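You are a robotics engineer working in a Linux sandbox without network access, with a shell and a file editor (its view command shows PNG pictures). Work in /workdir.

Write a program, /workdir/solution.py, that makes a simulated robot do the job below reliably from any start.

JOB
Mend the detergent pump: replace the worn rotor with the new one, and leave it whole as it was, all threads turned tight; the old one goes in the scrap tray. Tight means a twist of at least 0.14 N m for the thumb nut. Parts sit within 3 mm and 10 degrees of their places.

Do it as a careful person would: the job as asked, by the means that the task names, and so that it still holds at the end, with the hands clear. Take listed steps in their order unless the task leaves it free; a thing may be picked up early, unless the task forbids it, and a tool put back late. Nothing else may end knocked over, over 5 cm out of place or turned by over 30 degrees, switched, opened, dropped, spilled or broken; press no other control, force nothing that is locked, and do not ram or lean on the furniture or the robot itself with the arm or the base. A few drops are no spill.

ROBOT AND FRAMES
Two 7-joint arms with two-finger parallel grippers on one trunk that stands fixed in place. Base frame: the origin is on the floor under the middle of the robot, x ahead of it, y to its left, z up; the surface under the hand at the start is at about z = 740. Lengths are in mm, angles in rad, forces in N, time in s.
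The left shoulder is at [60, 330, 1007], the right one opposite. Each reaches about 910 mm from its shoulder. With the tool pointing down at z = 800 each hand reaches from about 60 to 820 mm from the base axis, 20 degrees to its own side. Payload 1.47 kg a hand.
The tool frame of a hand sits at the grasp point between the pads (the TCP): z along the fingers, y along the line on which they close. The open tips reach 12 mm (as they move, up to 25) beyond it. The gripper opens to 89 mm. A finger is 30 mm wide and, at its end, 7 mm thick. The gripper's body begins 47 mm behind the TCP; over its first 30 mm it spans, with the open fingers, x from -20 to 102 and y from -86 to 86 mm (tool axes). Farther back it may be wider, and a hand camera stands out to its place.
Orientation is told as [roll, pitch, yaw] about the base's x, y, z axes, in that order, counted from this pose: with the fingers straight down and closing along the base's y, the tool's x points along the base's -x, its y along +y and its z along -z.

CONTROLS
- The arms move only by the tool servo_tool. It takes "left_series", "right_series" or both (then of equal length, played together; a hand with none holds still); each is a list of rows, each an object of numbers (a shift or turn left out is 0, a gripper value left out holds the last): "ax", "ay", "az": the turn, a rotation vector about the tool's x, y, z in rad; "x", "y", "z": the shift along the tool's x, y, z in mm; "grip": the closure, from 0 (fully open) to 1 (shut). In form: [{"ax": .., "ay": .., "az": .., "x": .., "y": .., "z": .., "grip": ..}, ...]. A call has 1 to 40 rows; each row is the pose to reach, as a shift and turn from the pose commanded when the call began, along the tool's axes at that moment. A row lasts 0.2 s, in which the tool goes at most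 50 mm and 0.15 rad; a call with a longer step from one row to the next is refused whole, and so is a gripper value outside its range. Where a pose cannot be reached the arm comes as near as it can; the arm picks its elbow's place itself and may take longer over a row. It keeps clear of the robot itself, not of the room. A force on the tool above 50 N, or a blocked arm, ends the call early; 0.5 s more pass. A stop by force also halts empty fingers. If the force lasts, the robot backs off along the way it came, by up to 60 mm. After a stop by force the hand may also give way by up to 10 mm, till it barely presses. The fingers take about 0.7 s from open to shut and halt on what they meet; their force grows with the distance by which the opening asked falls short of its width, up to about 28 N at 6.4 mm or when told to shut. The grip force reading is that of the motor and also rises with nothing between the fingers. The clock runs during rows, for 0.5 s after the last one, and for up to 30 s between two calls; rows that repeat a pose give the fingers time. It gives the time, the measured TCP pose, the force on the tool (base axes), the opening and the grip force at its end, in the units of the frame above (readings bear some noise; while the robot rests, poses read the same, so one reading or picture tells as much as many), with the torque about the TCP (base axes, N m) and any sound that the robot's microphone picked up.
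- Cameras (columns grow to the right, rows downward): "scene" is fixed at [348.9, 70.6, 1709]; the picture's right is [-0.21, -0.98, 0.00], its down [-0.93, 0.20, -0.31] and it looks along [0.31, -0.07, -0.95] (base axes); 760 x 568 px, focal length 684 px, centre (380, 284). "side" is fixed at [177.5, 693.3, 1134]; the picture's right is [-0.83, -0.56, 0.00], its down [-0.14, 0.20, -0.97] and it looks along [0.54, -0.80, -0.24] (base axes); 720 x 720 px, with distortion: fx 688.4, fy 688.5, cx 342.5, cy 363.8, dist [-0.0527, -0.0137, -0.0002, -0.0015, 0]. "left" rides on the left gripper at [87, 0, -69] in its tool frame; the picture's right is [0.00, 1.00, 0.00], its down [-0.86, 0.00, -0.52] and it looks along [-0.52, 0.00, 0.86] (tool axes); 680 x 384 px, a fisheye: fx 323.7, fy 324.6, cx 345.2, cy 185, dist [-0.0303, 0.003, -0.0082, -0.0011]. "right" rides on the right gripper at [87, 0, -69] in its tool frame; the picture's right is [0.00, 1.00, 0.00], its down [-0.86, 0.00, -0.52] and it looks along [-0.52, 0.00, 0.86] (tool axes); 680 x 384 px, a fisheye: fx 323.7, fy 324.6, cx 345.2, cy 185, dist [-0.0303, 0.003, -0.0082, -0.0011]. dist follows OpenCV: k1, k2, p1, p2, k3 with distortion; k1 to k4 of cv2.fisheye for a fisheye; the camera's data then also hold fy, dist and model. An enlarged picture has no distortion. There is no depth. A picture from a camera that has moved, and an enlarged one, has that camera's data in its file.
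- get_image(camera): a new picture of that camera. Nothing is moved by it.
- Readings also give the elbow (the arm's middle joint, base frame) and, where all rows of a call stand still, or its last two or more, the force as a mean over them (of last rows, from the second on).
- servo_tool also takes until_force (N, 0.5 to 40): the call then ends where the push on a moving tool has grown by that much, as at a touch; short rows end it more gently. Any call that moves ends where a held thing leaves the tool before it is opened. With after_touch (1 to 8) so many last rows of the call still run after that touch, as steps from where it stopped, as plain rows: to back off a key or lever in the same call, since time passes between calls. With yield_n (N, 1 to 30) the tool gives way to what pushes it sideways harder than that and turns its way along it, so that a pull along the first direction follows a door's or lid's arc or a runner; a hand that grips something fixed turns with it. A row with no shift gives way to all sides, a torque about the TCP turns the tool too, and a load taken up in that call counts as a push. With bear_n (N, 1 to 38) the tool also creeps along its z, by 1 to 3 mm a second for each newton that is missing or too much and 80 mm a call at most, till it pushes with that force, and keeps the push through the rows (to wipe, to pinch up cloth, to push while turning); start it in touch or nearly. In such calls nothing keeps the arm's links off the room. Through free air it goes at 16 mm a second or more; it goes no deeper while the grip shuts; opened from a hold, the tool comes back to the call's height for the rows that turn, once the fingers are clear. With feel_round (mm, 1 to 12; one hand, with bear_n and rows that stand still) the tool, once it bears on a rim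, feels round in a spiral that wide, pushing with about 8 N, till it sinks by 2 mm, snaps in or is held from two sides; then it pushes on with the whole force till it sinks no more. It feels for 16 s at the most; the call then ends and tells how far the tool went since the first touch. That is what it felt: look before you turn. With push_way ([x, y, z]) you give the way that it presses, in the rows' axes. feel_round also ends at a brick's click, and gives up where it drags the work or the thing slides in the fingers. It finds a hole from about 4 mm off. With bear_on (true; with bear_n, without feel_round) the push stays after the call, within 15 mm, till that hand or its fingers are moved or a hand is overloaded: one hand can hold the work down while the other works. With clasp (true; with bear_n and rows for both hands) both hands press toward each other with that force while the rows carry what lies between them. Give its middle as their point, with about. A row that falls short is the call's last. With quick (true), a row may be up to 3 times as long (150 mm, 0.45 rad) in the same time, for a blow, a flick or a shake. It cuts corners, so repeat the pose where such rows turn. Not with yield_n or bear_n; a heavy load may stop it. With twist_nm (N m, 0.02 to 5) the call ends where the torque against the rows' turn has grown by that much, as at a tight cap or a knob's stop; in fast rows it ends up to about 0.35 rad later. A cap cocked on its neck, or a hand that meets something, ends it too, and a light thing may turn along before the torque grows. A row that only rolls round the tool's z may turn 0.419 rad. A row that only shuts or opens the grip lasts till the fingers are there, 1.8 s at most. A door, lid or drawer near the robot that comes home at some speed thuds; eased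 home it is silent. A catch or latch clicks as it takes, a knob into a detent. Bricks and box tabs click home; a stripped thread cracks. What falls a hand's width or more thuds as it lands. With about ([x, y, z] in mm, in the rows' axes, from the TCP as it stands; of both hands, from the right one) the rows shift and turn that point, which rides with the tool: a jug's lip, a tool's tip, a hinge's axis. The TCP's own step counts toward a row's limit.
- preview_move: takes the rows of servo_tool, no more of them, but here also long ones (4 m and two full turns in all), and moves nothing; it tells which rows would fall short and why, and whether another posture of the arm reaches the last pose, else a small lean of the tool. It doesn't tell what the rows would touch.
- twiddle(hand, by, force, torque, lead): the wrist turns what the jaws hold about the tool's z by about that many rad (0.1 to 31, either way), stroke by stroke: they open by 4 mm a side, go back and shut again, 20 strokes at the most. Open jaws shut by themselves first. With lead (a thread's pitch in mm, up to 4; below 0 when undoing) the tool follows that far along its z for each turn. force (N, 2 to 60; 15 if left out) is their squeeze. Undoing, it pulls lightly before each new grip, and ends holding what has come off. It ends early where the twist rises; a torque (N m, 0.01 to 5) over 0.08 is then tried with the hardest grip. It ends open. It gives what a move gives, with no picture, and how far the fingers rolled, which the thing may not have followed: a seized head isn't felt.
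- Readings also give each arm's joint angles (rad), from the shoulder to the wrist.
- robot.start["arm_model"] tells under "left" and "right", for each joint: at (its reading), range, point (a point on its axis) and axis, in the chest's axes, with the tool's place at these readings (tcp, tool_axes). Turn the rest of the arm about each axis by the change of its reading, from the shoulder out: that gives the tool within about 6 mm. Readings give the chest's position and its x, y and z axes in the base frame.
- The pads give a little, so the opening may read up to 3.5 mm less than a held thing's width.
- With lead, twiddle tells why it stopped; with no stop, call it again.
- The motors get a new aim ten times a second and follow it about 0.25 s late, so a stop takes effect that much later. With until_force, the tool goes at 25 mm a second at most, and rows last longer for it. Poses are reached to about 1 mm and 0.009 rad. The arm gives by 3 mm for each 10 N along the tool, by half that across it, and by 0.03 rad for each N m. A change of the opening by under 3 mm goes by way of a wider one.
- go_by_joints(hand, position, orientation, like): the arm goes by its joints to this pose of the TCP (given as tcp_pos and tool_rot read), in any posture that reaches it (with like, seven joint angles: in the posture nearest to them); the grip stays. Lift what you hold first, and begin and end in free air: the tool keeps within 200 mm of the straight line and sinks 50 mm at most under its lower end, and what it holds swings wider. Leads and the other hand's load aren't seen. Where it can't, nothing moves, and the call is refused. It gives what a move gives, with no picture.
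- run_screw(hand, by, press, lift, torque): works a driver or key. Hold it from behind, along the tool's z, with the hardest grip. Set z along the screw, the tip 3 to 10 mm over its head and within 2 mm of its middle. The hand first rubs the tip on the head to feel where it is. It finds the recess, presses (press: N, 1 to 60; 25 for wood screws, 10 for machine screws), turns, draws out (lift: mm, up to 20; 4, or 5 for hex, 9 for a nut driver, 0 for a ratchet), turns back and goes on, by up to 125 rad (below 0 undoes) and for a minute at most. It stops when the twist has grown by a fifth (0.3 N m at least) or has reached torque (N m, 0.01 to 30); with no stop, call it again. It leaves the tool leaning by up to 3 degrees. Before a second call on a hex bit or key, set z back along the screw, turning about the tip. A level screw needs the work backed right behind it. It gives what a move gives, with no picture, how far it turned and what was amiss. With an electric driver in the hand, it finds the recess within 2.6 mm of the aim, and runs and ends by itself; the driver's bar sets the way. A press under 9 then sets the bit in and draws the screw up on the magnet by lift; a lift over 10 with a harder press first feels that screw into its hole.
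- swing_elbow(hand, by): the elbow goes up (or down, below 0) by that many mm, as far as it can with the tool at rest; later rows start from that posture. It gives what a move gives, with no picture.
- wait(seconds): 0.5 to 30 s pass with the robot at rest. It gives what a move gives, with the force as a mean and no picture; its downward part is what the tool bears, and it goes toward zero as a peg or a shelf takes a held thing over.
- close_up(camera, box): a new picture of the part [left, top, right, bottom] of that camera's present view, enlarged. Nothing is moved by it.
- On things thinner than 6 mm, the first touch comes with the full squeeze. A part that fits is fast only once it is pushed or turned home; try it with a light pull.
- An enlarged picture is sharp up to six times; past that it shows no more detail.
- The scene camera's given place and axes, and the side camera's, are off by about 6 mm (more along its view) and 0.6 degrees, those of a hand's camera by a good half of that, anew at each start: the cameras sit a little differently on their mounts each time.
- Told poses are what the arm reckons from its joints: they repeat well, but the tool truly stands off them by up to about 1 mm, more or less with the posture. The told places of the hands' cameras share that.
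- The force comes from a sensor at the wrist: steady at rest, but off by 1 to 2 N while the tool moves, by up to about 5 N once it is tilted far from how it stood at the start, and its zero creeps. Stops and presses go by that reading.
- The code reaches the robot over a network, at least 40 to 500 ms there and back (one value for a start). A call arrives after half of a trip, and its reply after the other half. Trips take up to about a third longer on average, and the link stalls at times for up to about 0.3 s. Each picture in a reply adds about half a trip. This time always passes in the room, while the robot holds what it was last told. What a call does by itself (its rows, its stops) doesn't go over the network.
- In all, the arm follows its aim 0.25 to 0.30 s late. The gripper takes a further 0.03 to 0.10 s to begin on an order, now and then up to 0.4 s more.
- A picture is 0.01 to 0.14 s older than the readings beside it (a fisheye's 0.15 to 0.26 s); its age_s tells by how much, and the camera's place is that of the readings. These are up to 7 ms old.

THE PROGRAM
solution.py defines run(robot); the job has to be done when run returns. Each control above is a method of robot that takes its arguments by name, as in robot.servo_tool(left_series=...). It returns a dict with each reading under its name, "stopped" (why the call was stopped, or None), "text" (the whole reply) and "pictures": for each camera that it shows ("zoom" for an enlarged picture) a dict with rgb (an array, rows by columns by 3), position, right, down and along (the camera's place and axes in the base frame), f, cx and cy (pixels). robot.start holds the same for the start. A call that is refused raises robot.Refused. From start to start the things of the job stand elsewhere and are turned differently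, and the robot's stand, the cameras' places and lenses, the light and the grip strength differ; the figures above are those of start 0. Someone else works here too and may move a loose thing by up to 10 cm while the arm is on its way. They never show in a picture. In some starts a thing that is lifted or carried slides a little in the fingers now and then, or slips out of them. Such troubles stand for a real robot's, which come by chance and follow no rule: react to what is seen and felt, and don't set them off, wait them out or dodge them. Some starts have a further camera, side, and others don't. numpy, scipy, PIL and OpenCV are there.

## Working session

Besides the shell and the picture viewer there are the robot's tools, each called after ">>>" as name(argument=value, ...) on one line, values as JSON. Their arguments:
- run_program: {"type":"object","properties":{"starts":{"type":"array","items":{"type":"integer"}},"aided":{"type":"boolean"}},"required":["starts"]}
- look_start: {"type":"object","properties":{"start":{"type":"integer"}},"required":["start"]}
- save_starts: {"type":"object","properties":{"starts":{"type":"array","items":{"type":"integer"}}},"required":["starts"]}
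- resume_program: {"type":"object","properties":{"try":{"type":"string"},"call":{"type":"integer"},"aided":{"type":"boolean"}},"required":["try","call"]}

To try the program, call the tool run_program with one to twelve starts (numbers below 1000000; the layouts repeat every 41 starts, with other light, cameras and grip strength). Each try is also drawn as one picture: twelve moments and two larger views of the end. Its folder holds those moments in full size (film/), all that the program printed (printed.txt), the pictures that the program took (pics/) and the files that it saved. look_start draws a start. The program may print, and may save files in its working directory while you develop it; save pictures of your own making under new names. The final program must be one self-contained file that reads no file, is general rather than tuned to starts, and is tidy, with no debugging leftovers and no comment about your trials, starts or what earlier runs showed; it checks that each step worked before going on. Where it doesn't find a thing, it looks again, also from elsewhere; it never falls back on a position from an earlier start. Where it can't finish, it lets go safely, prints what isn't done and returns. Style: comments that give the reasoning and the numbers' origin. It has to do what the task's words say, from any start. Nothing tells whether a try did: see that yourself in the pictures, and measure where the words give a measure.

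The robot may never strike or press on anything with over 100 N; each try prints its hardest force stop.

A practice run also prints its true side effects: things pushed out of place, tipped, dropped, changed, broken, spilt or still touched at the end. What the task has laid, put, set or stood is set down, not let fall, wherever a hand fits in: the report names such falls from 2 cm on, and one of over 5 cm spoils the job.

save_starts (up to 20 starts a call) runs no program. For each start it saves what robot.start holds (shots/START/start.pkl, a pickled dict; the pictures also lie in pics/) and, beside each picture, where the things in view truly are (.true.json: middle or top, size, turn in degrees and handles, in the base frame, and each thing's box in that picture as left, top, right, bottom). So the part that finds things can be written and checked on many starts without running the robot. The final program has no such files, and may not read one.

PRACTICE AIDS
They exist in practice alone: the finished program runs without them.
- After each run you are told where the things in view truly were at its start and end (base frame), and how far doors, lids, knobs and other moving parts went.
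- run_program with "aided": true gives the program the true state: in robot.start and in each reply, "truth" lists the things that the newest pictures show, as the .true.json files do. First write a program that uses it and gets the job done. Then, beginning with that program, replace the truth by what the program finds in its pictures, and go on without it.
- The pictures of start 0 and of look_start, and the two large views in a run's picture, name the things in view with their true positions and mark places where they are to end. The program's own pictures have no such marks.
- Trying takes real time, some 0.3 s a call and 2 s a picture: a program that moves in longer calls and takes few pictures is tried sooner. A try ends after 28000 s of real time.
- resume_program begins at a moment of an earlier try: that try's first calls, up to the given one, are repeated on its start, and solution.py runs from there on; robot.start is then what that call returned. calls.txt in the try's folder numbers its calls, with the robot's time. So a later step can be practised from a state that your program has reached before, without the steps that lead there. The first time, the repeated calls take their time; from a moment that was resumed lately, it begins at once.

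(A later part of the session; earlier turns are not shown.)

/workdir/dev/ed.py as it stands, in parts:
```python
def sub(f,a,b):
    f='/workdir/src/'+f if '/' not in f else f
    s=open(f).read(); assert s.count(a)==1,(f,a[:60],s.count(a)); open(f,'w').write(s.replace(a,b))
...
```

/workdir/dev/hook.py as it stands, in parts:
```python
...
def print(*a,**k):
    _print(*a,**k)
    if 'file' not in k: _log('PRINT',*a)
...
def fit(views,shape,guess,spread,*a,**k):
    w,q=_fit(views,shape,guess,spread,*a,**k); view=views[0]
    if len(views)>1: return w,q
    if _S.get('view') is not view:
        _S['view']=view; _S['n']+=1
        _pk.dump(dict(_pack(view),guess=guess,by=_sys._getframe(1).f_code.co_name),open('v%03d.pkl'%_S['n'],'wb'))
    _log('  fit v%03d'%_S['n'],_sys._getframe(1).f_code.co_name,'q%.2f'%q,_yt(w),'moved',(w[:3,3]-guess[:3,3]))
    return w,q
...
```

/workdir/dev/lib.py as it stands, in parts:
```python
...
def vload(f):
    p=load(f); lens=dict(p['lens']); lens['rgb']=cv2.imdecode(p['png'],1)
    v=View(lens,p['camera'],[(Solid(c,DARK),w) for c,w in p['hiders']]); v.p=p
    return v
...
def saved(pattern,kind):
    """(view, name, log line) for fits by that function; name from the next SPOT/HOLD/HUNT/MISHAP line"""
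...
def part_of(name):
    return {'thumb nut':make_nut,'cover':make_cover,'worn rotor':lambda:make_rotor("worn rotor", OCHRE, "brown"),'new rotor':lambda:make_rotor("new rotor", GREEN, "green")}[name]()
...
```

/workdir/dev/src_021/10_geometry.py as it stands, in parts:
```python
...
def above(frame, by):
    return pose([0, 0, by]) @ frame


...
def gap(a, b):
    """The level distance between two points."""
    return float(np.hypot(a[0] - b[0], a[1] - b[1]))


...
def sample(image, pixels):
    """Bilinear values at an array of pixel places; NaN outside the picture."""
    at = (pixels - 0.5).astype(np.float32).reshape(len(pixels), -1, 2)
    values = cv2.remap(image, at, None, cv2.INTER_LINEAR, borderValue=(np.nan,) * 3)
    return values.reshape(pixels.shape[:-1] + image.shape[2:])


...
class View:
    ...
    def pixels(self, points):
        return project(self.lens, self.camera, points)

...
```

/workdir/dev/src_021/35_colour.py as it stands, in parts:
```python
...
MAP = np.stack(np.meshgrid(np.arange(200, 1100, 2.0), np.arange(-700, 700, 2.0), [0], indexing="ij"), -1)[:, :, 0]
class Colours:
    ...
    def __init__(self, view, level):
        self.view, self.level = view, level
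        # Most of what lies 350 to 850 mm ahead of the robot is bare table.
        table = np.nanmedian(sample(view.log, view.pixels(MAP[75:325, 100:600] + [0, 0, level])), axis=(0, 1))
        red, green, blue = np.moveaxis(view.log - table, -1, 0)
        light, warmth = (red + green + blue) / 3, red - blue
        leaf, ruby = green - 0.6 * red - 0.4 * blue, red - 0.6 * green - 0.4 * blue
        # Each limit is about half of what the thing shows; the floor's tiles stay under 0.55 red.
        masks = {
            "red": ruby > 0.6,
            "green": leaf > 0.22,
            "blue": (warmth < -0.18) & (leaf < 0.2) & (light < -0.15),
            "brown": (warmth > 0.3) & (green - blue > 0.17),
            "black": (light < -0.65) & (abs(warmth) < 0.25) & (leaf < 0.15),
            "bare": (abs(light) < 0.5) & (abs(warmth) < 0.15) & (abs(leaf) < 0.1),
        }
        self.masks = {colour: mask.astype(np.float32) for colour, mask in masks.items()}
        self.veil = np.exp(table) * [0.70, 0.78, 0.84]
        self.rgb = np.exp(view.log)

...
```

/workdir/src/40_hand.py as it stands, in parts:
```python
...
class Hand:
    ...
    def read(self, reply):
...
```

```bash
cd /workdir && cat src/70_job.py
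```

```text
# ---------------------------------------------------------------- the job

TRIES = 7
# The nuts must take 0.14 N m. The wrist reads a twist to about 0.05 N m, and the fingers slip round
# the nut at about 0.45 N m, so the aim lies between.
TIGHT = 0.21


class Job(Bench):

    def persist(self, step, *arguments):
        """Does a step, again and again if need be; each try begins with empty hands in free air."""
        for attempt in range(TRIES):
            try:
                if attempt:
                    self.free_hands()
                return step(*arguments)
            except (Mishap, self.robot.Refused) as mishap:
                print(f"{mishap}; trying again")
        raise Stuck("too many tries failed")

    def free_hands(self):
        for hand in self.hands:
            if hand.load:
                self.unload(hand)
            elif not hand.parked:
                if 5 < hand.opening < 34:
                    hand.grip(hand.opening + 9)
                hand.rise(max(self.level + 130 - hand.aim[2, 3], 5))

    def unload(self, hand):
        """Puts the load on a free spot; failing that, down on whatever lies below it."""
        hand.feel([0, 0, 20], 12, step=2.5)
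        try:
            self.set_down(hand, [hand])
        except (Mishap, self.robot.Refused):
            if hand.load:
                hand.feel([0, 0, self.level - hand.aim[2, 3]], 3, step=2)
                hand.pinching = True
                self.let_go(hand)
            raise

    def on_pump(self, x, height):
        return self.pump @ pose([x, 0, height])

    def survey(self):
        self.measure_pump()
        for part, x, height in (*zip(self.nuts, STUDS, [NUT_SEAT] * 2), (self.cover, 0, COVER_SEAT), (self.worn, 0, ROTOR_SEAT)):
            part.at(self.on_pump(x, height), self.on_pump(x, height))

    def find_loose(self):
        """The job isn't begun before the new rotor and the tray are known to be there."""
        for part in (self.new, self.tray):
            if not part.seen:
                self.hunt(part)

    # ------------------------------------------------------------ threads

    def at_nut(self, hand, nut, yaw=None):
        return self.upright(hand, carry(nut.where, [0, 0, nut.tips + finger_reach(nut.width)]), yaw)

    def reach_nut(self, hand, nut, way):
        """Brings the open fingers round a nut on its stud, and measures how high it sits."""
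        yaw = hand.heading(nut.where[:3, 3]) + PI + way * 2.2
        self.travel(hand, above(self.at_nut(hand, nut, yaw), 24), 32)
        self.measure_nut(hand, nut)
        if hand.feel(self.at_nut(hand, nut)[:3, 3] - hand.aim[:3, 3], 5, step=2):
            raise Mishap("the fingers met something on their way to the nut")

    def measure_nut(self, hand, nut):
        """How high over the table a nut's foot is on its stud, by a picture."""
        view = hand.look(nut.middle(), 24)
        stud = nut.seat[:2, 3]
        tried = [fit([view], NUT[:1], pose([*stud, self.level + height]), [0.15, 0.15, 3, 0, 0, 0])
                 for height in np.arange(NUT_SEAT, NUT_FREE + 1, 2)]
        where, quality = max(tried, key=lambda found: found[1])
        if quality < 0.6:
            nut.lose(nut.where)
            raise Mishap("the nut is not on its stud")
        nut.where = pose([*stud, where[2, 3]], yaw_of(self.pump))
        return where[2, 3] - self.level

    def regrip(self, hand, nut, way):
        """Opens, winds the wrist back for a stroke that way (1 tightens), and shuts on the nut.

        The fingers open only 4 mm a side, as they pass close by the cover's knob.
        """
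        hand.roll(hand.sign * hand.wrist - way * WRIST_STOP, first=[{"grip": 1 - 30 / FULLY_OPEN}])
        hand.through([self.at_nut(hand, nut, yaw_of(hand.aim @ DOWN))])
        hand.grip(0)
        if abs(hand.opening - nut.width) > 2.5:
            raise Mishap("the fingers missed the nut")

    def turn(self, hand, nut, by, **options):
        """Turns the gripped nut, and keeps count of its height on the thread."""
        before = hand.wrist
        stopped = hand.roll(by, **options)
        nut.where = above(nut.where, hand.sign * (hand.wrist - before) / (2 * PI) * PITCH)
        nut.where[2, 3] = np.clip(nut.where[2, 3], self.level + NUT_SEAT, self.level + NUT_FREE)
        return stopped

    def undo(self, hand, nut):
        """Unscrews a nut till a light pull lifts it; ends holding it over its stud."""
        self.reach_nut(hand, nut, -1)
        for _ in range(14):
            self.regrip(hand, nut, -1)
            if self.turn(hand, nut, -2 * WRIST_STOP):
                raise Mishap("the hand was stopped while undoing the nut")
            if nut.where[2, 3] > self.level + NUT_FREE - 1.2:
                hand.held = inverse(hand.tool) @ nut.where
                if not hand.feel([0, 0, 6], 5):
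                    break
        else:
            raise Mishap("the nut doesn't come off")
        hand.held[:3, :3] = DOWN[:3, :3]
        hand.load, hand.pinching = nut, False
        self.lift_off(hand, 8)

    def tighten(self, nut):
        if nut.seat is None:
            self.fit_nut(nut)
        hand = self.use(self.worker)
        self.reach_nut(hand, nut, 1)
        zero = hand.moment[2]
        for stroke in range(20):
            if not stroke or hand.sign * hand.wrist < 1 - WRIST_STOP:
                self.regrip(hand, nut, 1)
            if self.turn(hand, nut, hand.sign * hand.wrist + WRIST_STOP, twist_nm=0.12) and self.snug(hand, nut, zero):
                break
        else:
            raise Mishap("the nut doesn't get tight")
        hand.grip(30)
        hand.rise(24)
        if self.measure_nut(hand, nut) > NUT_SEAT + 1.5:
            raise Mishap("the nut is tight before it is down on the cover")

    def snug(self, hand, nut, zero):
        """Turns on in short steps while the nut resists; whether it got tight before the wrist ran out.

        Once down, it gains about 0.07 N m in each step. The twist is read as a step ends, since the
        stiff wrist soon unwinds at rest, and two steps running must show it.
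        """
        twists = []
        while hand.sign * hand.wrist > -WRIST_STOP - 0.1:
            self.turn(hand, nut, 0.08)
            twists.append(hand.moment[2] - zero)
            if len(twists) > 1 and min(twists[-2:]) >= TIGHT:
                return True
            if len(twists) > 2 and max(twists[-3:]) < 0.06:
                break
        return False

    # ------------------------------------------------------------ taking apart

    def take_off(self, part):
        """Has a part off the pump and on the table."""
        hand = self.use(self.worker)
        if part.seat is None:
            return self.fetch(part, hand)
        if part.round:
            self.undo(hand, part)
        else:
            self.pick(hand, part, True)
            self.lift_off(hand, STUD_TOP - COVER_SEAT + 3)
        self.set_down(hand, [hand])

    def drop_pose(self, hand):
        """The tool's pose that stands the held rotor in the tray; pitched outward if the tray is far."""
        middle = carry(self.tray.where, [0, 0, TRAY_FLOOR])
        toward = unit(np.r_[hand.shoulder[:2] - middle[:2], 0])
        for pitch in (0, 0.2, 0.35, 0.5, 0.62):
            turns = [PI] if pitch else sorted(np.linspace(0.8, 2 * PI - 0.8, 7), key=lambda turn: abs(turn - hand.turn()))
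            for nearer in (0, 12):
                for turn in turns:
                    tool = self.standing(hand, middle + nearer * toward, turn, pitch)
                    corners = carry(inverse(self.tray.where) @ tool @ hand.held, self.worn.corners)
                    fits = (abs(corners[:, :2]) < np.array(TRAY_INSIDE) - 7).all()
                    if fits and hand.reaches(tool) and self.overlap(hand, [above(tool, 4)], 28, 3)[0] <= 0.5:
                        return tool
        return None

    def in_tray(self, part):
        return (abs(carry(inverse(self.tray.where), part.middle())) < [*TRAY_INSIDE, 26]).all()

    def scrap(self):
        """Has the worn rotor in the tray."""
        worn, hand = self.worn, self.use(self.worker)
        for part in (self.tray, worn):
            if not part.seen:
                self.hunt(part)
        if self.in_tray(worn):
            return
        self.take(worn, hand)
        if worn.seat is not None:
            # The shaft is square, so the new rotor must go on turned just as this one was.
            self.shaft = pose(worn.seat[:3, 3], yaw_of(worn.where))
            self.lift_off(hand, SHAFT_TOP - ROTOR_SEAT + 3)
        if self.drop_pose(hand) is None:
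            self.set_down(hand, self.hands)
            hand = self.helper
            self.take(worn, hand)
        for look in (True, False):
            tool = self.drop_pose(hand)
            if tool is None:
                self.tray.seen = False
                raise Mishap("the tray is out of reach")
            if look:
                self.travel(hand, above(tool, 34))
                self.spot(hand, self.tray, 25)
                self.check_hold(hand)
        hand.move(above(tool, 34))
        if hand.feel([0, 0, -28], 5, step=3):
            self.tray.seen = False
            raise Mishap("the hand met something on its way into the tray")
        self.lower(hand, tool)
        worn.at(pose([*worn.where[:2, 3], self.level + TRAY_FLOOR], yaw_of(worn.where)))
        hand.rise(35)
        self.spot(hand, self.tray, 8)
        self.spot(hand, worn, 14)
        if not self.in_tray(worn):
            raise Mishap("the worn rotor is not in the tray")

    # ------------------------------------------------------------ putting together

    def put_on(self, part, seat, rim):
        """Takes a part and sets it on its seat; rim is how far over that it must find its hole."""
        hand = self.worker
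        self.take(part, hand)
        self.travel(hand, self.holding_at(hand, above(seat, rim + 10)))
        for _ in range(3):
            if not self.check_hold(hand) or tilt_of(hand.held @ DOWN) > 0.2 or abs(hand.held[0, 3]) > 7:
                raise Mishap(f"the {part.name} has slid too far in the fingers")
            hand.move(self.holding_at(hand, above(seat, rim + 3)))
            hand.feel([0, 0, -rim - 7], 4)
            if self.short_of(hand, seat) > 2.5:
                hand.send([{}] * 3, bear_n=6, feel_round=4)
            if self.short_of(hand, seat) < 2.5:
                self.let_go(hand, seat)
                return None if part.round else self.check_seat(hand, part)
            hand.feel([0, 0, rim + 10 - self.short_of(hand, seat)], 14, step=2)
        raise Mishap(f"the {part.name} doesn't go on")

    def check_seat(self, hand, part):
        """Makes sure by a picture that a part sits as the task asks: within 3 mm and 10 degrees."""
        view = hand.look(part.middle(), part.radius + 10)
        where, quality = fit([view], part.shape_anywhere, part.seat, [0.5, 0.5, 0, 0, 0, 0.03])
        # A part that sits 3 mm too high meets less than 0.6 of these edges.
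        if quality < 0.6 or gap(where[:3, 3], part.seat[:3, 3]) > 3 or abs(yaw_of(inverse(part.seat) @ where)) > 0.17:
            part.lose(part.where)
            raise Mishap(f"the {part.name} is not seated")

    def short_of(self, hand, seat):
        return (hand.tool @ hand.held)[2, 3] - seat[2, 3]

    def fit_rotor(self):
        self.put_on(self.new, self.shaft, SHAFT_TOP - ROTOR_SEAT)

    def fit_cover(self):
        self.put_on(self.cover, self.on_pump(0, COVER_SEAT), STUD_TOP - COVER_SEAT)

    def fit_nut(self, nut):
        self.put_on(nut, self.on_pump(STUDS[self.nuts.index(nut)], NUT_FREE), STUD_TOP - NUT_FREE)

    def withdraw(self):
        for hand in self.hands:
            self.park(hand)

    def steps(self):
        return [("measure the pump", self.survey),
                ("find the new rotor and the tray", self.find_loose),
                ("take off the first nut", self.take_off, self.nuts[0]),
                ("take off the second nut", self.take_off, self.nuts[1]),
                ("take off the cover", self.take_off, self.cover),
                ("put the worn rotor in the scrap tray", self.scrap),
                ("fit the new rotor", self.fit_rotor),
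                ("fit the cover", self.fit_cover),
                ("fit and tighten the first nut", self.tighten, self.nuts[0]),
                ("fit and tighten the second nut", self.tighten, self.nuts[1]),
                ("draw the hands back", self.withdraw)]


def run(robot):
    job = Job(robot)
    steps = job.steps()
    try:
        while steps:
            job.persist(*steps[0][1:])
            steps.pop(0)
        print("The pump is mended.")
    except Stuck as why:
        print(f"Stopped, as {why}. Not done: " + "; ".join(step[0] for step in steps) + ".")
        try:
            job.persist(job.free_hands)
            job.persist(job.withdraw)
        except Stuck as why:
            print(f"The hands could not be cleared, as {why}.")
```

```bash
cd /workdir && sed -n 270,340p src/60_bench.py; cat dev/hook.py; cat dev/ed.py; cat dev/rep.py; cat dev/x3.py
```

```text
            where, quality = part.settle(views, guesses, merit) if views else (None, 0)
            if quality > 0.5 and possible(where):
                return where
            guesses = [where for where in guesses if gap(part.middle(where), middle) > 20]
        return None

    def hover(self, part, where):
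        """How far over the table, or over what stands on it, a part in that pose is."""
        corners = carry(where, part.corners)
        return (corners[:, 2] - self.ground(corners, self.obstacles([part]))).min()

    def vacant(self, part, point):
        """Whether a point is clear of the part's twin, if it has one."""
        return all(gap(point, twin.middle()) > 16 for twin in self.parts if twin.name == part.name and twin is not part and twin.seen)

    def hunt(self, part):
        """Finds a part that is not where it was, or was never seen.

        One close look does for what was merely moved. It can't tell which way up a nut is, and after
        two misses running it isn't trusted for the others either.
        """
        glance = part is self.tray or not (part.fallen or part.round or part.misses > 1)
        examined = []
        for camera in self.lookouts(None if part.where is None else part.where[:3, 3]):
            places = self.suspects(camera.look(), part)
            for place in places if glance else []:
                where = self.recognise(camera, part, place)
                if where is not None:
                    return part.at(where)
            if part is self.tray or glance and camera is not self.overhead:
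                continue
            # On the pump a part doesn't stand out as a patch, so the pump is always searched early.
            for place in places[:2] + [self.pump[:3, 3]] * (camera is self.overhead) + places[2:]:
                if self.in_range(place) and all(gap(place, done) > 55 for done in examined):
                    examined.append(place)
                    where = self.examine(part, place)
                    if where is not None:
                        return part.at(where, fallen=True)
        raise Mishap(f"the {part.name} was not found")

    def spot(self, hand, part, span, least=0.55):
        """Measures an upright part afresh from near by; it must be within span of where it was.

        least is the share of its outline that must show. Where it is gone, up to 0.3 seems to.
        """
        view = hand.look(part.middle(), part.radius + span + 6, past_load=True)
        if part.seat is None:
            view.hiders += self.obstacles([part])
        play = 0 if part.round else min(span / 40, 8 / part.radius)
        guess = search(view, part.shape, [part.where @ pose(yaw=yaw) for yaw in set(np.linspace(-play, play, 7))], span, 1)[0]
        where, quality = fit([view], part.shape, guess, [1.5, 1.5, 0, 0, 0, play / 4])
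        if quality < least:
            part.seen, part.seat, part.misses = False, None, part.misses + 1
            raise Mishap(f"the {part.name} is not where it was")
        part.where = where

    # ------------------------------------------------------------ taking and putting down

    def grips(self, hand, part, straight):
        """The grips that the arm reaches, the best first: each a cost and the tool's pose.

        Every part is gripped on something round, with the fingers closing level and across its axis.
        If it stands, any yaw does that, but along the part is best: then its arms or its plate show
        well in the hand's camera. If it lies, the best grip leaves the least to do to stand it up.
        """
        waist, top = carry(part.where, part.spine[5]), part.where[:3, 2]
        stands = abs(top[2]) > 0.98
        along = yaw_of(self.pump if part.round else part.where) if stands else np.arctan2(top[1], top[0])
        behind = finger_reach(part.width) - (part.spine[5, 2] - part.tips)
        found = []
        for offset in np.arange(0, 2 * PI, PI / 12 if stands else PI):


# ======== development hooks
import pickle as _pk, sys as _sys, traceback as _tb
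np.set_printoptions(suppress=True,precision=2,linewidth=170)
_S=dict(t=0,n=0,calls=0,truth=[],job=None)
_logf=open('log.txt','w')
def _log(*a): print('%6.1f c%d'%(_S['t'],_S['calls']),*a,file=_logf,flush=True)
_print=print
def print(*a,**k):
    _print(*a,**k)
    if 'file' not in k: _log('PRINT',*a)
def _yt(w): return '%s y%.1f t%.1f'%(w[:3,3].round(1),np.degrees(yaw_of(w)),np.degrees(tilt_of(w)))
def _tr(name,near):
    ts=[t for t in _S['truth'] if 'centre' in t and t['name']=={'cover':'pump cover'}.get(name,name)]
    if not ts: return ''
    t=min(ts,key=lambda t:gap(t['centre'],near)); return '| T %s z%s y%s t%s'%(t['centre'][:2],t['foot_top_z'][0],t['yaw'],t['tilt'])
class _Robot:
    def __init__(s,r): s.r=r; s.start=r.start; s.Refused=r.Refused
    def __getattr__(s,k):
        f=getattr(s.r,k)
        def g(**kw):
            if k=='servo_tool' and _S.get('drop') is not None and len(kw)==1:
                key=list(kw)[0]; rows=kw[key]
                if len(rows)>5 and 'grip' not in rows[0]:
                    i=min(int(_S['drop']*len(rows)),len(rows)-1); _S['drop']=None
                    wd=s.w[key[:-7]]; rows=[dict(r) for r in rows]
                    for r in rows[i:i+2]: r['grip']=1-(wd+8)/88.8
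                    rows[min(i+2,len(rows)-1)]['grip']=1
                    if i+2>=len(rows): rows[-1]['grip']=1-(wd+8)/88.8
                    if i%3: rows=rows[:i+3]
                    _log('DROP at row',i,'of',len(rows)); f(**{key:rows}); _S['calls']+=1
                    kw={key:[{'grip':1}]}
            rep=f(**kw)
            if 'left_gripper_width' in rep: s.w={h:rep[h+'_gripper_width'] for h in ('left','right')}
            _S['calls']+=1; _S['t']=rep.get('t',_S['t'])
            if rep.get('truth'): _S['truth']=rep['truth']
            if k=='servo_tool':
                side='left' if 'left_series' in kw else 'right'; o={a:b for a,b in kw.items() if 'series' not in a}
                ex=[l for l in rep['text'].split('\n') if not l.startswith(('right_','chest','t:','left_','left joints','right joints','stopped'))]
                _log('   .',side[0],len(kw[side+'_series']),o or '',rep[side+'_tcp_pos'],'j',np.round(rep[side+'_joint angles'],2),'w',rep[side+'_gripper_width'],'F',rep[side+'_force'],'M',rep[side+'_moment'],(rep['stopped'] or '')[:160],' '.join(ex)[:200])
            if k=='swing_elbow': _log('SWING',kw['hand'],rep[kw['hand']+'_joint angles'],rep[kw['hand']+'_elbow'],rep[kw['hand']+'_tcp_pos'],rep['stopped'])
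            if k=='go_by_joints': _log('GO',kw['hand'],rep[kw['hand']+'_joint angles'])
            return rep
        return g
def _pack(view):
    lens={k2:(v if k2!='rgb' else None) for k2,v in view.lens.items()}
    return dict(lens=lens,png=cv2.imencode('.png',view.lens['rgb'])[1],camera=view.camera,hiders=[(s.corners,w2) for s,w2 in view.hiders],truth=_S['truth'])
_fit=fit
def fit(views,shape,guess,spread,*a,**k):
    w,q=_fit(views,shape,guess,spread,*a,**k); view=views[0]
    if len(views)>1: return w,q
    if _S.get('view') is not view:
        _S['view']=view; _S['n']+=1
        _pk.dump(dict(_pack(view),guess=guess,by=_sys._getframe(1).f_code.co_name),open('v%03d.pkl'%_S['n'],'wb'))
    _log('  fit v%03d'%_S['n'],_sys._getframe(1).f_code.co_name,'q%.2f'%q,_yt(w),'moved',(w[:3,3]-guess[:3,3]))
    return w,q
def _wrap(cls,name,after):
    f=getattr(cls,name)
    def g(s,*a,**k):
        r=f(s,*a,**k); after(s,r,*a,**k); return r
    setattr(cls,name,g)
_wrap(Bench,"spot",lambda s,r,h,p,span,**k:_log('SPOT',p.name,_yt(p.where),_tr(p.name,p.where[:3,3])))
_wrap(Bench,'hunt',lambda s,r,p:_log('HUNT',p.name,_yt(p.where),_tr(p.name,p.where[:3,3])))
_wrap(Bench,'check_hold',lambda s,r,h:_log('HOLD',h.load.name,_yt(DOWN@h.held),'at',_yt(h.tool@h.held),_tr(h.load.name,h.tool[:3,3])))
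_wrap(Bench,'measure_pump',lambda s,r:_log('PUMP',_yt(s.pump),_tr('cover',s.pump[:3,3]),'mount',s.worker.mount[:3,3],'leaflet',s.leaflet is not None and _yt(s.leaflet)))
_wrap(Job,'measure_nut',lambda s,r,h,n:_log('NUT %.2f'%r,_tr(n.name,n.where[:3,3])))
_persist=Job.persist
def _p(s,step,*a):
    _log('STEP',step.__name__,[getattr(x,'name',x) for x in a]); _S['job']=s
    return _persist(s,step,*a)
Job.persist=_p
_run=run
def run(robot):
    try: _run(_Robot(robot))
    except Exception: _log(_tb.format_exc()); raise
    _print('t',_S['t'],'views',_S['n'])
_snug=Job.snug
def _s(s,h,n,z):
    tw=[]; f=h.read
    def rd(rep): f(rep); tw.append((round(h.moment[2]-z,2),h.opening))
    h.read=rd
    try: r=_snug(s,h,n,z)
    finally: del h.read
    _log('SNUG',r,'zero',z,'j7',h.wrist,' '.join('%.2f/%.1f'%t for t in tw)); return r
Job.snug=_s
_Mi=Mishap.__init__
def _mi(s,*a):
    _Mi(s,*a); _log('MISHAP',*a,[(t['name'],t['centre'],t['yaw'],t['tilt']) for t in _S['truth'] if 'centre' in t and t['name']!='leaflet'])
Mishap.__init__=_mi
_around=Bench.around
def _a(s,*a,**k):
    r=_around(s,*a,**k)
    if _sys._getframe(1).f_code.co_name=='examine':
        _S['n']+=1; _pk.dump(dict(views=[_pack(v) for v in r],args=a[1:],level=s.level,pump=s.pump),open('e%03d.pkl'%_S['n'],'wb'))
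    return r
Bench.around=_a
_wrap(Bench,'examine',lambda s,r,p,pl:_log('EXAM e%03d'%_S['n'],p.name,pl,r is not None and _yt(r),r is not None and _tr(p.name,r[:3,3])))
_plan=Bench.pick
def _pk2(s,h,p,st):
    pl=s.plan_grip(h,p,st)
    _log('PICK',h.side,p.name,'straight' if st else 'any','fallen' if p.fallen else '',_yt(p.where),pl and (h.stance(pl[1]),pl[2],'slant %.2f'%slant_of(inverse(pl[1])@p.where)))
    return _plan(s,h,p,st)
Bench.pick=_pk2
def sub(f,a,b):
    f='/workdir/src/'+f if '/' not in f else f
    s=open(f).read(); assert s.count(a)==1,(f,a[:60],s.count(a)); open(f,'w').write(s.replace(a,b))
def between(f,a,b,new):
    f='/workdir/src/'+f if '/' not in f else f
    s=open(f).read(); assert s.count(a)==1,(f,a,s.count(a)); i=s.index(a); j=s.index(b,i+1) if b else len(s); open(f,'w').write(s[:i]+new+s[j:])
import sys,glob,re
for d in sorted(glob.glob('/workdir/runs/%s_*'%sys.argv[1]),key=lambda d:int(d.split('start')[1])):
    try: L=open(d+'/log.txt').read().split('\n')
    except Exception: print(d,'no log'); continue
    print('==',d.split('/')[-1],open(d+'/printed.txt').read().strip().split('\n')[-2:])
    for l in L:
        if re.search('MISHAP|DROP|PINCH|HANDOVER|EXAM|any fallen|Error',l) or ('PICK' in l and ' any ' in l): print('  ',re.sub(r"\[\('.*",'',l)[:int(sys.argv[2]) if len(sys.argv)>2 else 170])
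    qs={}
    for l in L:
        m=re.search(r'fit v\d+ (\S+) q(\S+)',l)
        if m and m[1] in('spot','check_seat','circle','recognise'): qs.setdefault(m[1],[]).append(float(m[2]))
    print('    minq',{k:sorted(v)[:2] for k,v in qs.items()},'snug',[l.split()[-1].split('/')[0] for l in L if 'SNUG True' in l],'nut',[l.split('NUT ')[1][:5] for l in L if ' NUT ' in l])
_D=dict(plan=None,count={})
_travel=Bench.travel
def _tv(s,h,tool,opening=None):
    if _D['plan'] is None:
        r=np.random.default_rng(int(abs(h.robot.start['left_tcp_pos'][0]*100)))
        P={}
        k=int(r.integers(4)); P['thumb nut',k]=r.uniform(0,0.7) if k<2 else r.uniform(0.4,1)
        k=int(r.integers(2)); P['cover',k]=r.uniform(0.15,0.45) if k==0 else r.uniform(0.55,0.85)
        if r.random()<0.5: P['worn rotor',0]=r.uniform(0,0.4)
        else: P['new rotor',-1]=r.uniform(0.55,1)
        _D['plan']=P; _log('PLAN',P)
    if h.load:
        n=h.load.name; by=_sys._getframe(1).f_code.co_name; by2=_sys._getframe(2).f_code.co_name
        if by2!='fetch' and by!='hand_over':
            c=_D['count'].get(n,0); _D['count'][n]=c+1
            if n=='new rotor' and by=='put_on': c=-1
            if (n,c) in _D['plan']: _S['drop']=_D['plan'].pop((n,c))
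    try: return _travel(s,h,tool,opening)
    finally: _S['drop']=None
Bench.travel=_tv
_wrap(Bench,'pinch',lambda s,r,p:_log('PINCH',p.name,r.side,r.opening,_yt(p.where)))
_wrap(Bench,'hand_over',lambda s,r,g:_log('HANDOVER',g.side,'->',r.side,r.opening))
```

```bash
cd /workdir && ls runs | tail -30; cat dev/lib.py; grep -n 'check_seat' runs/*_start101/log.txt | cut -c1-200
```

```text
021_start86
021_start89
021_start90
021_start91
021_start92
021_start93
021_start94
021_start95
022_start94
023_start94
024_start94
025_start100
025_start90
025_start92
025_start93
025_start94
025_start95
025_start96
025_start97
025_start98
025_start99
026_start94
027_start101
027_start126
027_start82
027_start85
027_start87
027_start88
027_start94
027_start97
import glob,pickle,os,sys
for f in sorted(glob.glob('/workdir/src/*.py')): exec(compile(open(f).read(),f,'exec'))
np.set_printoptions(suppress=True,precision=2,linewidth=150)
def load(f): return pickle.load(open(f,'rb'))
def tr(p,name):
    return [t for t in p['truth'] if t['name']==name and 'centre' in t]
def overlay(view,shape,where,up=1,match=0.5):
    im=np.ascontiguousarray(view.lens['rgb'][...,::-1]); im=cv2.resize(im,None,fx=up,fy=up,interpolation=cv2.INTER_CUBIC)
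    e=Edges(view,shape,where)
    if not len(e.points): return im
    e.match(match); m=e.misfit(where)
    for p,c,d in zip(e.pixels,e.clear,m):
        cv2.circle(im,tuple(int((v*up-0.5)*16) for v in p),16,(0,255,0) if c and abs(d)<0.15 else (0,255,255) if c else (0,0,255),-1,cv2.LINE_AA,4)
    return im
def grid(ims,cols,out='/workdir/out/a.png',w=None):
    if w: ims=[cv2.resize(i,(w,int(i.shape[0]*w/i.shape[1])),interpolation=cv2.INTER_AREA) for i in ims]
    H=max(i.shape[0] for i in ims); W=max(i.shape[1] for i in ims)
    ims=[np.pad(i,((0,H-i.shape[0]),(0,W-i.shape[1]),(0,0))) for i in ims]
    while len(ims)%cols: ims.append(ims[0]*0)
    cv2.imwrite(out,np.vstack([np.hstack(ims[i:i+cols]) for i in range(0,len(ims),cols)]))
from scipy.spatial import cKDTree
def tune(mk,D,free,items,spread,rounds=6,reach=(2,1.5,1,0.6,0.5,0.4),prior=3.0):
    """items: list of dict(view, where, hiders). Adjusts dims in D."""
    for it in range(rounds):
        rc=reach[min(it,len(reach)-1)]
        S=mk(D); SS=[mk({**D,k:D[k]+0.1}) for k in free]
        H=np.eye(len(free))/prior**2*0.01; g=np.zeros(len(free)); tot=[]
        for I in items:
            v=I['view']; hid=I.get('hiders',()); sp=np.array(I.get('spread',spread),float)
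            w,q=fit([v],S,I['where'],sp,reach=rc); I['where']=w; I['q']=q
            e=Edges(v,S,w); wt0=e.match(rc); r=e.misfit(w); ok=e.clear
            def mis(S2,w2):
                e2=Edges(v,S2,w2,spacing=0.5)
                key=lambda px,n,t:np.c_[px,n*30,t*30]
                d,j=cKDTree(key(e2.pixels,e2.outward,e2.tints)).query(key(e.pixels,e.outward,e.tints))
                out=((e.found-e2.pixels[j])*e2.outward[j]).sum(1)/e.scale
                return out
            r0=mis(S,w); J=np.stack([np.clip((mis(S2,w)-r0)/0.1,-2,2) for S2 in SS],1)
            P=np.stack([(e.misfit(w@nudge(np.eye(6)[i]*sp[i]*1e-2))-r)/1e-2 for i in range(6) if sp[i]>0],1)
            wt=wt0/np.sqrt(1+((r)/max(0.35*rc,0.12))**2)
            J*=wt[:,None]; P*=wt[:,None]; rr=r*wt
            A=P@np.linalg.solve(P.T@P+np.eye(P.shape[1])*0.06,P.T)
            J2=J-A@J; H+=J.T@J2; g+=J2.T@rr; tot+=list(r[ok])
        st=-np.linalg.solve(H,g)
        for k,s in zip(free,st): D[k]=round(float(D[k]+np.clip(s,-1.5,1.5)),2)
        print(it,'mad %.3f'%np.median(np.abs(tot)),'q %.2f'%np.mean([I['q'] for I in items]),{k:D[k] for k in free},flush=True)
    return D

def tool_of(p):
    T=np.eye(4); T[:3,:3]=p['R']; T[:3,3]=p['tcp']; return T
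_a=np.arctan2(0.517,0.856); M0=np.eye(4); M0[:3,:3]=np.array([[0,1,0],[-np.cos(_a),0,-np.sin(_a)],[-np.sin(_a),0,np.cos(_a)]]).T; M0[:3,3]=[86.5,0,-68.6]
def vload(f):
    p=load(f); lens=dict(p['lens']); lens['rgb']=cv2.imdecode(p['png'],1)
    v=View(lens,p['camera'],[(Solid(c,DARK),w) for c,w in p['hiders']]); v.p=p
    return v
import re
def saved(pattern,kind):
    """(view, name, log line) for fits by that function; name from the next SPOT/HOLD/HUNT/MISHAP line"""
    for d in sorted(glob.glob('/workdir/runs/'+pattern)):
        L=[l for l in open(d+'/log.txt') if '   . ' not in l]; seen=set()
        for i,l in enumerate(L):
            m=re.search(r'fit (v\d+) (\S+) q(\S+)',l)
            if m and m[2]==kind and m[1] not in seen:
                seen.add(m[1]); nxt=next((x for x in L[i+1:] if ' fit v' not in x),'')
                name=next((n for n in ('new rotor','worn rotor','scrap tray','cover','thumb nut') if n in nxt[:60]),None)
                yield d.split('/')[-1]+'/'+m[1],name,float(m[3]),nxt
def unpack(p):
    lens=dict(p['lens']); lens['rgb']=cv2.imdecode(p['png'],1)
    return View(lens,p['camera'],[(Solid(c,DARK),w) for c,w in p['hiders']])
def part_of(name):
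    return {'thumb nut':make_nut,'cover':make_cover,'worn rotor':lambda:make_rotor("worn rotor", OCHRE, "brown"),'new rotor':lambda:make_rotor("new rotor", GREEN, "green")}[name]()
def bgr(v): return np.ascontiguousarray(v.lens['rgb'][...,::-1])
320: 644.4 c301   fit v037 check_seat q0.95 [620.  159.8 785.6] y-90.0 t0.0 moved [0.04 0.11 0.  ]
339: 667.2 c314   fit v041 check_seat q0.58 [621.1 160.1 797.6] y-91.8 t0.0 moved [1.09 0.37 0.  ]
383: 750.5 c357   fit v048 check_seat q0.84 [620.7 159.5 797.6] y-89.9 t0.0 moved [ 0.68 -0.2   0.  ]
```

```bash
cd /workdir && cat > dev/t23.py <<'E'
exec(open('/workdir/dev/lib.py').read())
import collections
res=collections.defaultdict(list)
items=[x for pat in ('019_*','025_*','027_*') for x in saved(pat,'check_seat')]
print(len(items))
for f,name,q,nxt in items:
    v=vload('/workdir/runs/'+f+'.pkl'); seat=v.p['guess']
    name='cover' if seat[2,3]>792 else 'new rotor'
    part=part_of(name)
    for key,(sp,reach) in dict(old=([0.5,0.5,0,0,0,0.03],1.5),a=([0.7,0.7,0,0,0,0.03],2.5),b=([1,1,0,0,0,0.04],2.0),c=([0.5,0.5,0,0,0,0.03],2.5)).items():
        r=[]
        for dz in (0,-3,-5):
            s=above(seat,dz)
            w,qq=fit([v],part.shape_anywhere,s,sp,reach)
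            ok=gap(w[:3,3],s[:3,3])<3
            r.append(qq if ok else 0)
        res[name,key].append(r)
for k,v in sorted(res.items()):
    v=np.array(v); print(k,'true low',np.sort(v[:,0])[:4],'3mm high',np.sort(v[:,1])[-4:],'5mm',np.sort(v[:,2])[-3:])
E
python dev/t23.py
```

```text
57
('cover', 'a') true low [0.57 0.69 0.7  0.71] 3mm high [0.82 0.83 0.83 0.85] 5mm [0.48 0.49 0.5 ]
('cover', 'b') true low [0.59 0.65 0.68 0.69] 3mm high [0.76 0.78 0.82 0.85] 5mm [0.48 0.49 0.5 ]
('cover', 'c') true low [0.58 0.69 0.7  0.71] 3mm high [0.81 0.82 0.83 0.84] 5mm [0.49 0.49 0.5 ]
('cover', 'old') true low [0.58 0.69 0.7  0.7 ] 3mm high [0.69 0.7  0.71 0.84] 5mm [0.49 0.49 0.49]
('new rotor', 'a') true low [0.94 0.94 0.94 0.95] 3mm high [0.95 0.96 0.96 0.96] 5mm [0.8 0.8 0.8]
('new rotor', 'b') true low [0.94 0.94 0.94 0.94] 3mm high [0.95 0.96 0.96 0.97] 5mm [0.81 0.81 0.82]
('new rotor', 'c') true low [0.94 0.94 0.94 0.94] 3mm high [0.95 0.96 0.96 0.96] 5mm [0.8  0.81 0.81]
('new rotor', 'old') true low [0.94 0.94 0.94 0.95] 3mm high [0.93 0.95 0.96 0.97] 5mm [0.8  0.81 0.82]
```

```bash
cd /workdir && cp -r src dev/src_027 && cat > /tmp/e1.py <<'E'
exec(open('/workdir/dev/ed.py').read())
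sub('35_colour.py','''        # Most of what lies 350 to 850 mm ahead of the robot is bare table.
        table = np.nanmedian(sample(view.log, view.pixels(MAP[75:325, 100:600] + [0, 0, level])), axis=(0, 1))''',
'''        # Most of what lies 350 to 850 mm ahead of the robot is bare table.
        ahead = MAP[75:325, 100:600] + [0, 0, level]
        table = np.nanmedian(sample(view.log, view.pixels(ahead)), axis=(0, 1))''')
E
awk 'length>120{print FILENAME":"FNR": "length}' src/*.py | wc -l; awk 'length>120{print FILENAME":"FNR": "$0}' src/*.py; which pyflakes flake8 pylint; python -c "import pyflakes" ; python --version
```

```text
22
src/20_shapes.py:117: COVER_RIM = (COVER_OUTWARD + COVER_OUTWARD[:, [1, 0, 2]] * np.tile(np.linspace(-0.85, 0.85, 10), 4)[:, None]) * [60, 36, 0] + [0, 0, 2]
src/20_shapes.py:124: PUMP_BULK = [slab(62, 42, 46), slab(84, 12, 10), Solid(block((-20, 20), (0, 65), (0, 56))), Solid(drum(36, 0, COVER_SEAT))] + [
src/20_shapes.py:157:     return np.vstack([lattice(fingers(opening)[0::3], 8), lattice(fingers(opening) + PALM[:2], 22), lattice(PALM[2:], 50)])
src/35_colour.py:49:         off, due = (((change @ [[1 / 3, 2], [1 / 3, 0], [1 / 3, -2]]) ** 2).sum(-1) for change in (inner - outer - due, due))
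src/50_parts.py:66:         scores = np.concatenate([self.likeness(scenes, middles[i:i + 4000], turns[i:i + 4000], 8) for i in range(0, 60000, 4000)])
src/50_parts.py:72:             middles, turns = middles[best] + shakes[:, :3], Rotation.from_rotvec(shakes[:, 3:] / self.radius) * turns[best]
src/50_parts.py:75:         poses = np.array([nudge(np.r_[middles[i], turns[i].as_rotvec()]) @ pose([0, 0, -self.height / 2]) for i in best] + likely)
src/50_parts.py:76:         scores = self.likeness(scenes, np.array([self.middle(where) for where in poses]), Rotation.from_matrix(poses[:, :3, :3]), 1.5)
src/50_parts.py:131:     cover = Part("cover", cover_shape(False), [slab(60, 36, 4), Solid(drum(15, 4, 22))], None, None, width=30, tips=7, waist=2)
src/60_bench.py:44:             points = np.vstack([points, carry(hand.held, hand.load.corners), carry(hand.held, lattice(hand.load.bulk[:1], 14))])
src/60_bench.py:238:             tried = sorted((search(view, part.shape, turned(tile, PI, 0.1), 40, 4) for tile in tiles), key=lambda found: -found[1])
src/60_bench.py:239:             places = [where[:3, 3] for where, score in tried if score > 0.3 and gap(where[:3, 3], self.pump[:3, 3]) > 70]
src/60_bench.py:283:         return all(gap(point, twin.middle()) > 16 for twin in self.parts if twin.name == part.name and twin is not part and twin.seen)
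src/60_bench.py:319:         guess = search(view, part.shape, [part.where @ pose(yaw=yaw) for yaw in set(np.linspace(-play, play, 7))], span, 1)[0]
src/60_bench.py:413:                 tool = above(tool, max(0, *(self.overlap(hand, [tool], wide, 1, 2, others)[0] for wide in (opening, opening - 12))))
src/60_bench.py:417:                     merit = covered - 0.004 * opening + 0.3 * hand.calibrated - tool[2, 2] - 0.01 * abs(hand.stance(tool)[3] - PI)
src/60_bench.py:442:         tools = [cover.where @ pose([0, 0, cover.tips + finger_reach(cover.width)], yaw) @ DOWN for yaw in (-PI / 2, PI / 2)]
src/60_bench.py:472:             clear = carry(part.where, part.corners)[:, 2].max() - carry(tool, hand_points(round(opening)))[:, 2].min() + 6
src/60_bench.py:520:                       for z in (-4, 0, 4) for pitch in np.linspace(-0.2, 0.2, 5) for yaw in {-0.08 * twist, 0, 0.08 * twist}]
src/60_bench.py:538:         lowest = min(carry(where, hand.load.corners)[:, 2].min(), carry(tool, hand_points(round(hand.opening)))[:, 2].min())
src/70_job.py:50:         for part, x, height in (*zip(self.nuts, STUDS, [NUT_SEAT] * 2), (self.cover, 0, COVER_SEAT), (self.worn, 0, ROTOR_SEAT)):
src/70_job.py:174:             turns = [PI] if pitch else sorted(np.linspace(0.8, 2 * PI - 0.8, 7), key=lambda turn: abs(turn - hand.turn()))
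Python 3.13.15which: no pyflakes in (/usr/local/sbin:/usr/local/bin:/usr/sbin:/usr/bin:/sbin:/bin)
which: no flake8 in (/usr/local/sbin:/usr/local/bin:/usr/sbin:/usr/bin:/sbin:/bin)
which: no pylint in (/usr/local/sbin:/usr/local/bin:/usr/sbin:/usr/bin:/sbin:/bin)
Traceback (most recent call last):
  File "<string>", line 1, in <module>
    import pyflakes
ModuleNotFoundError: No module named 'pyflakes'
```

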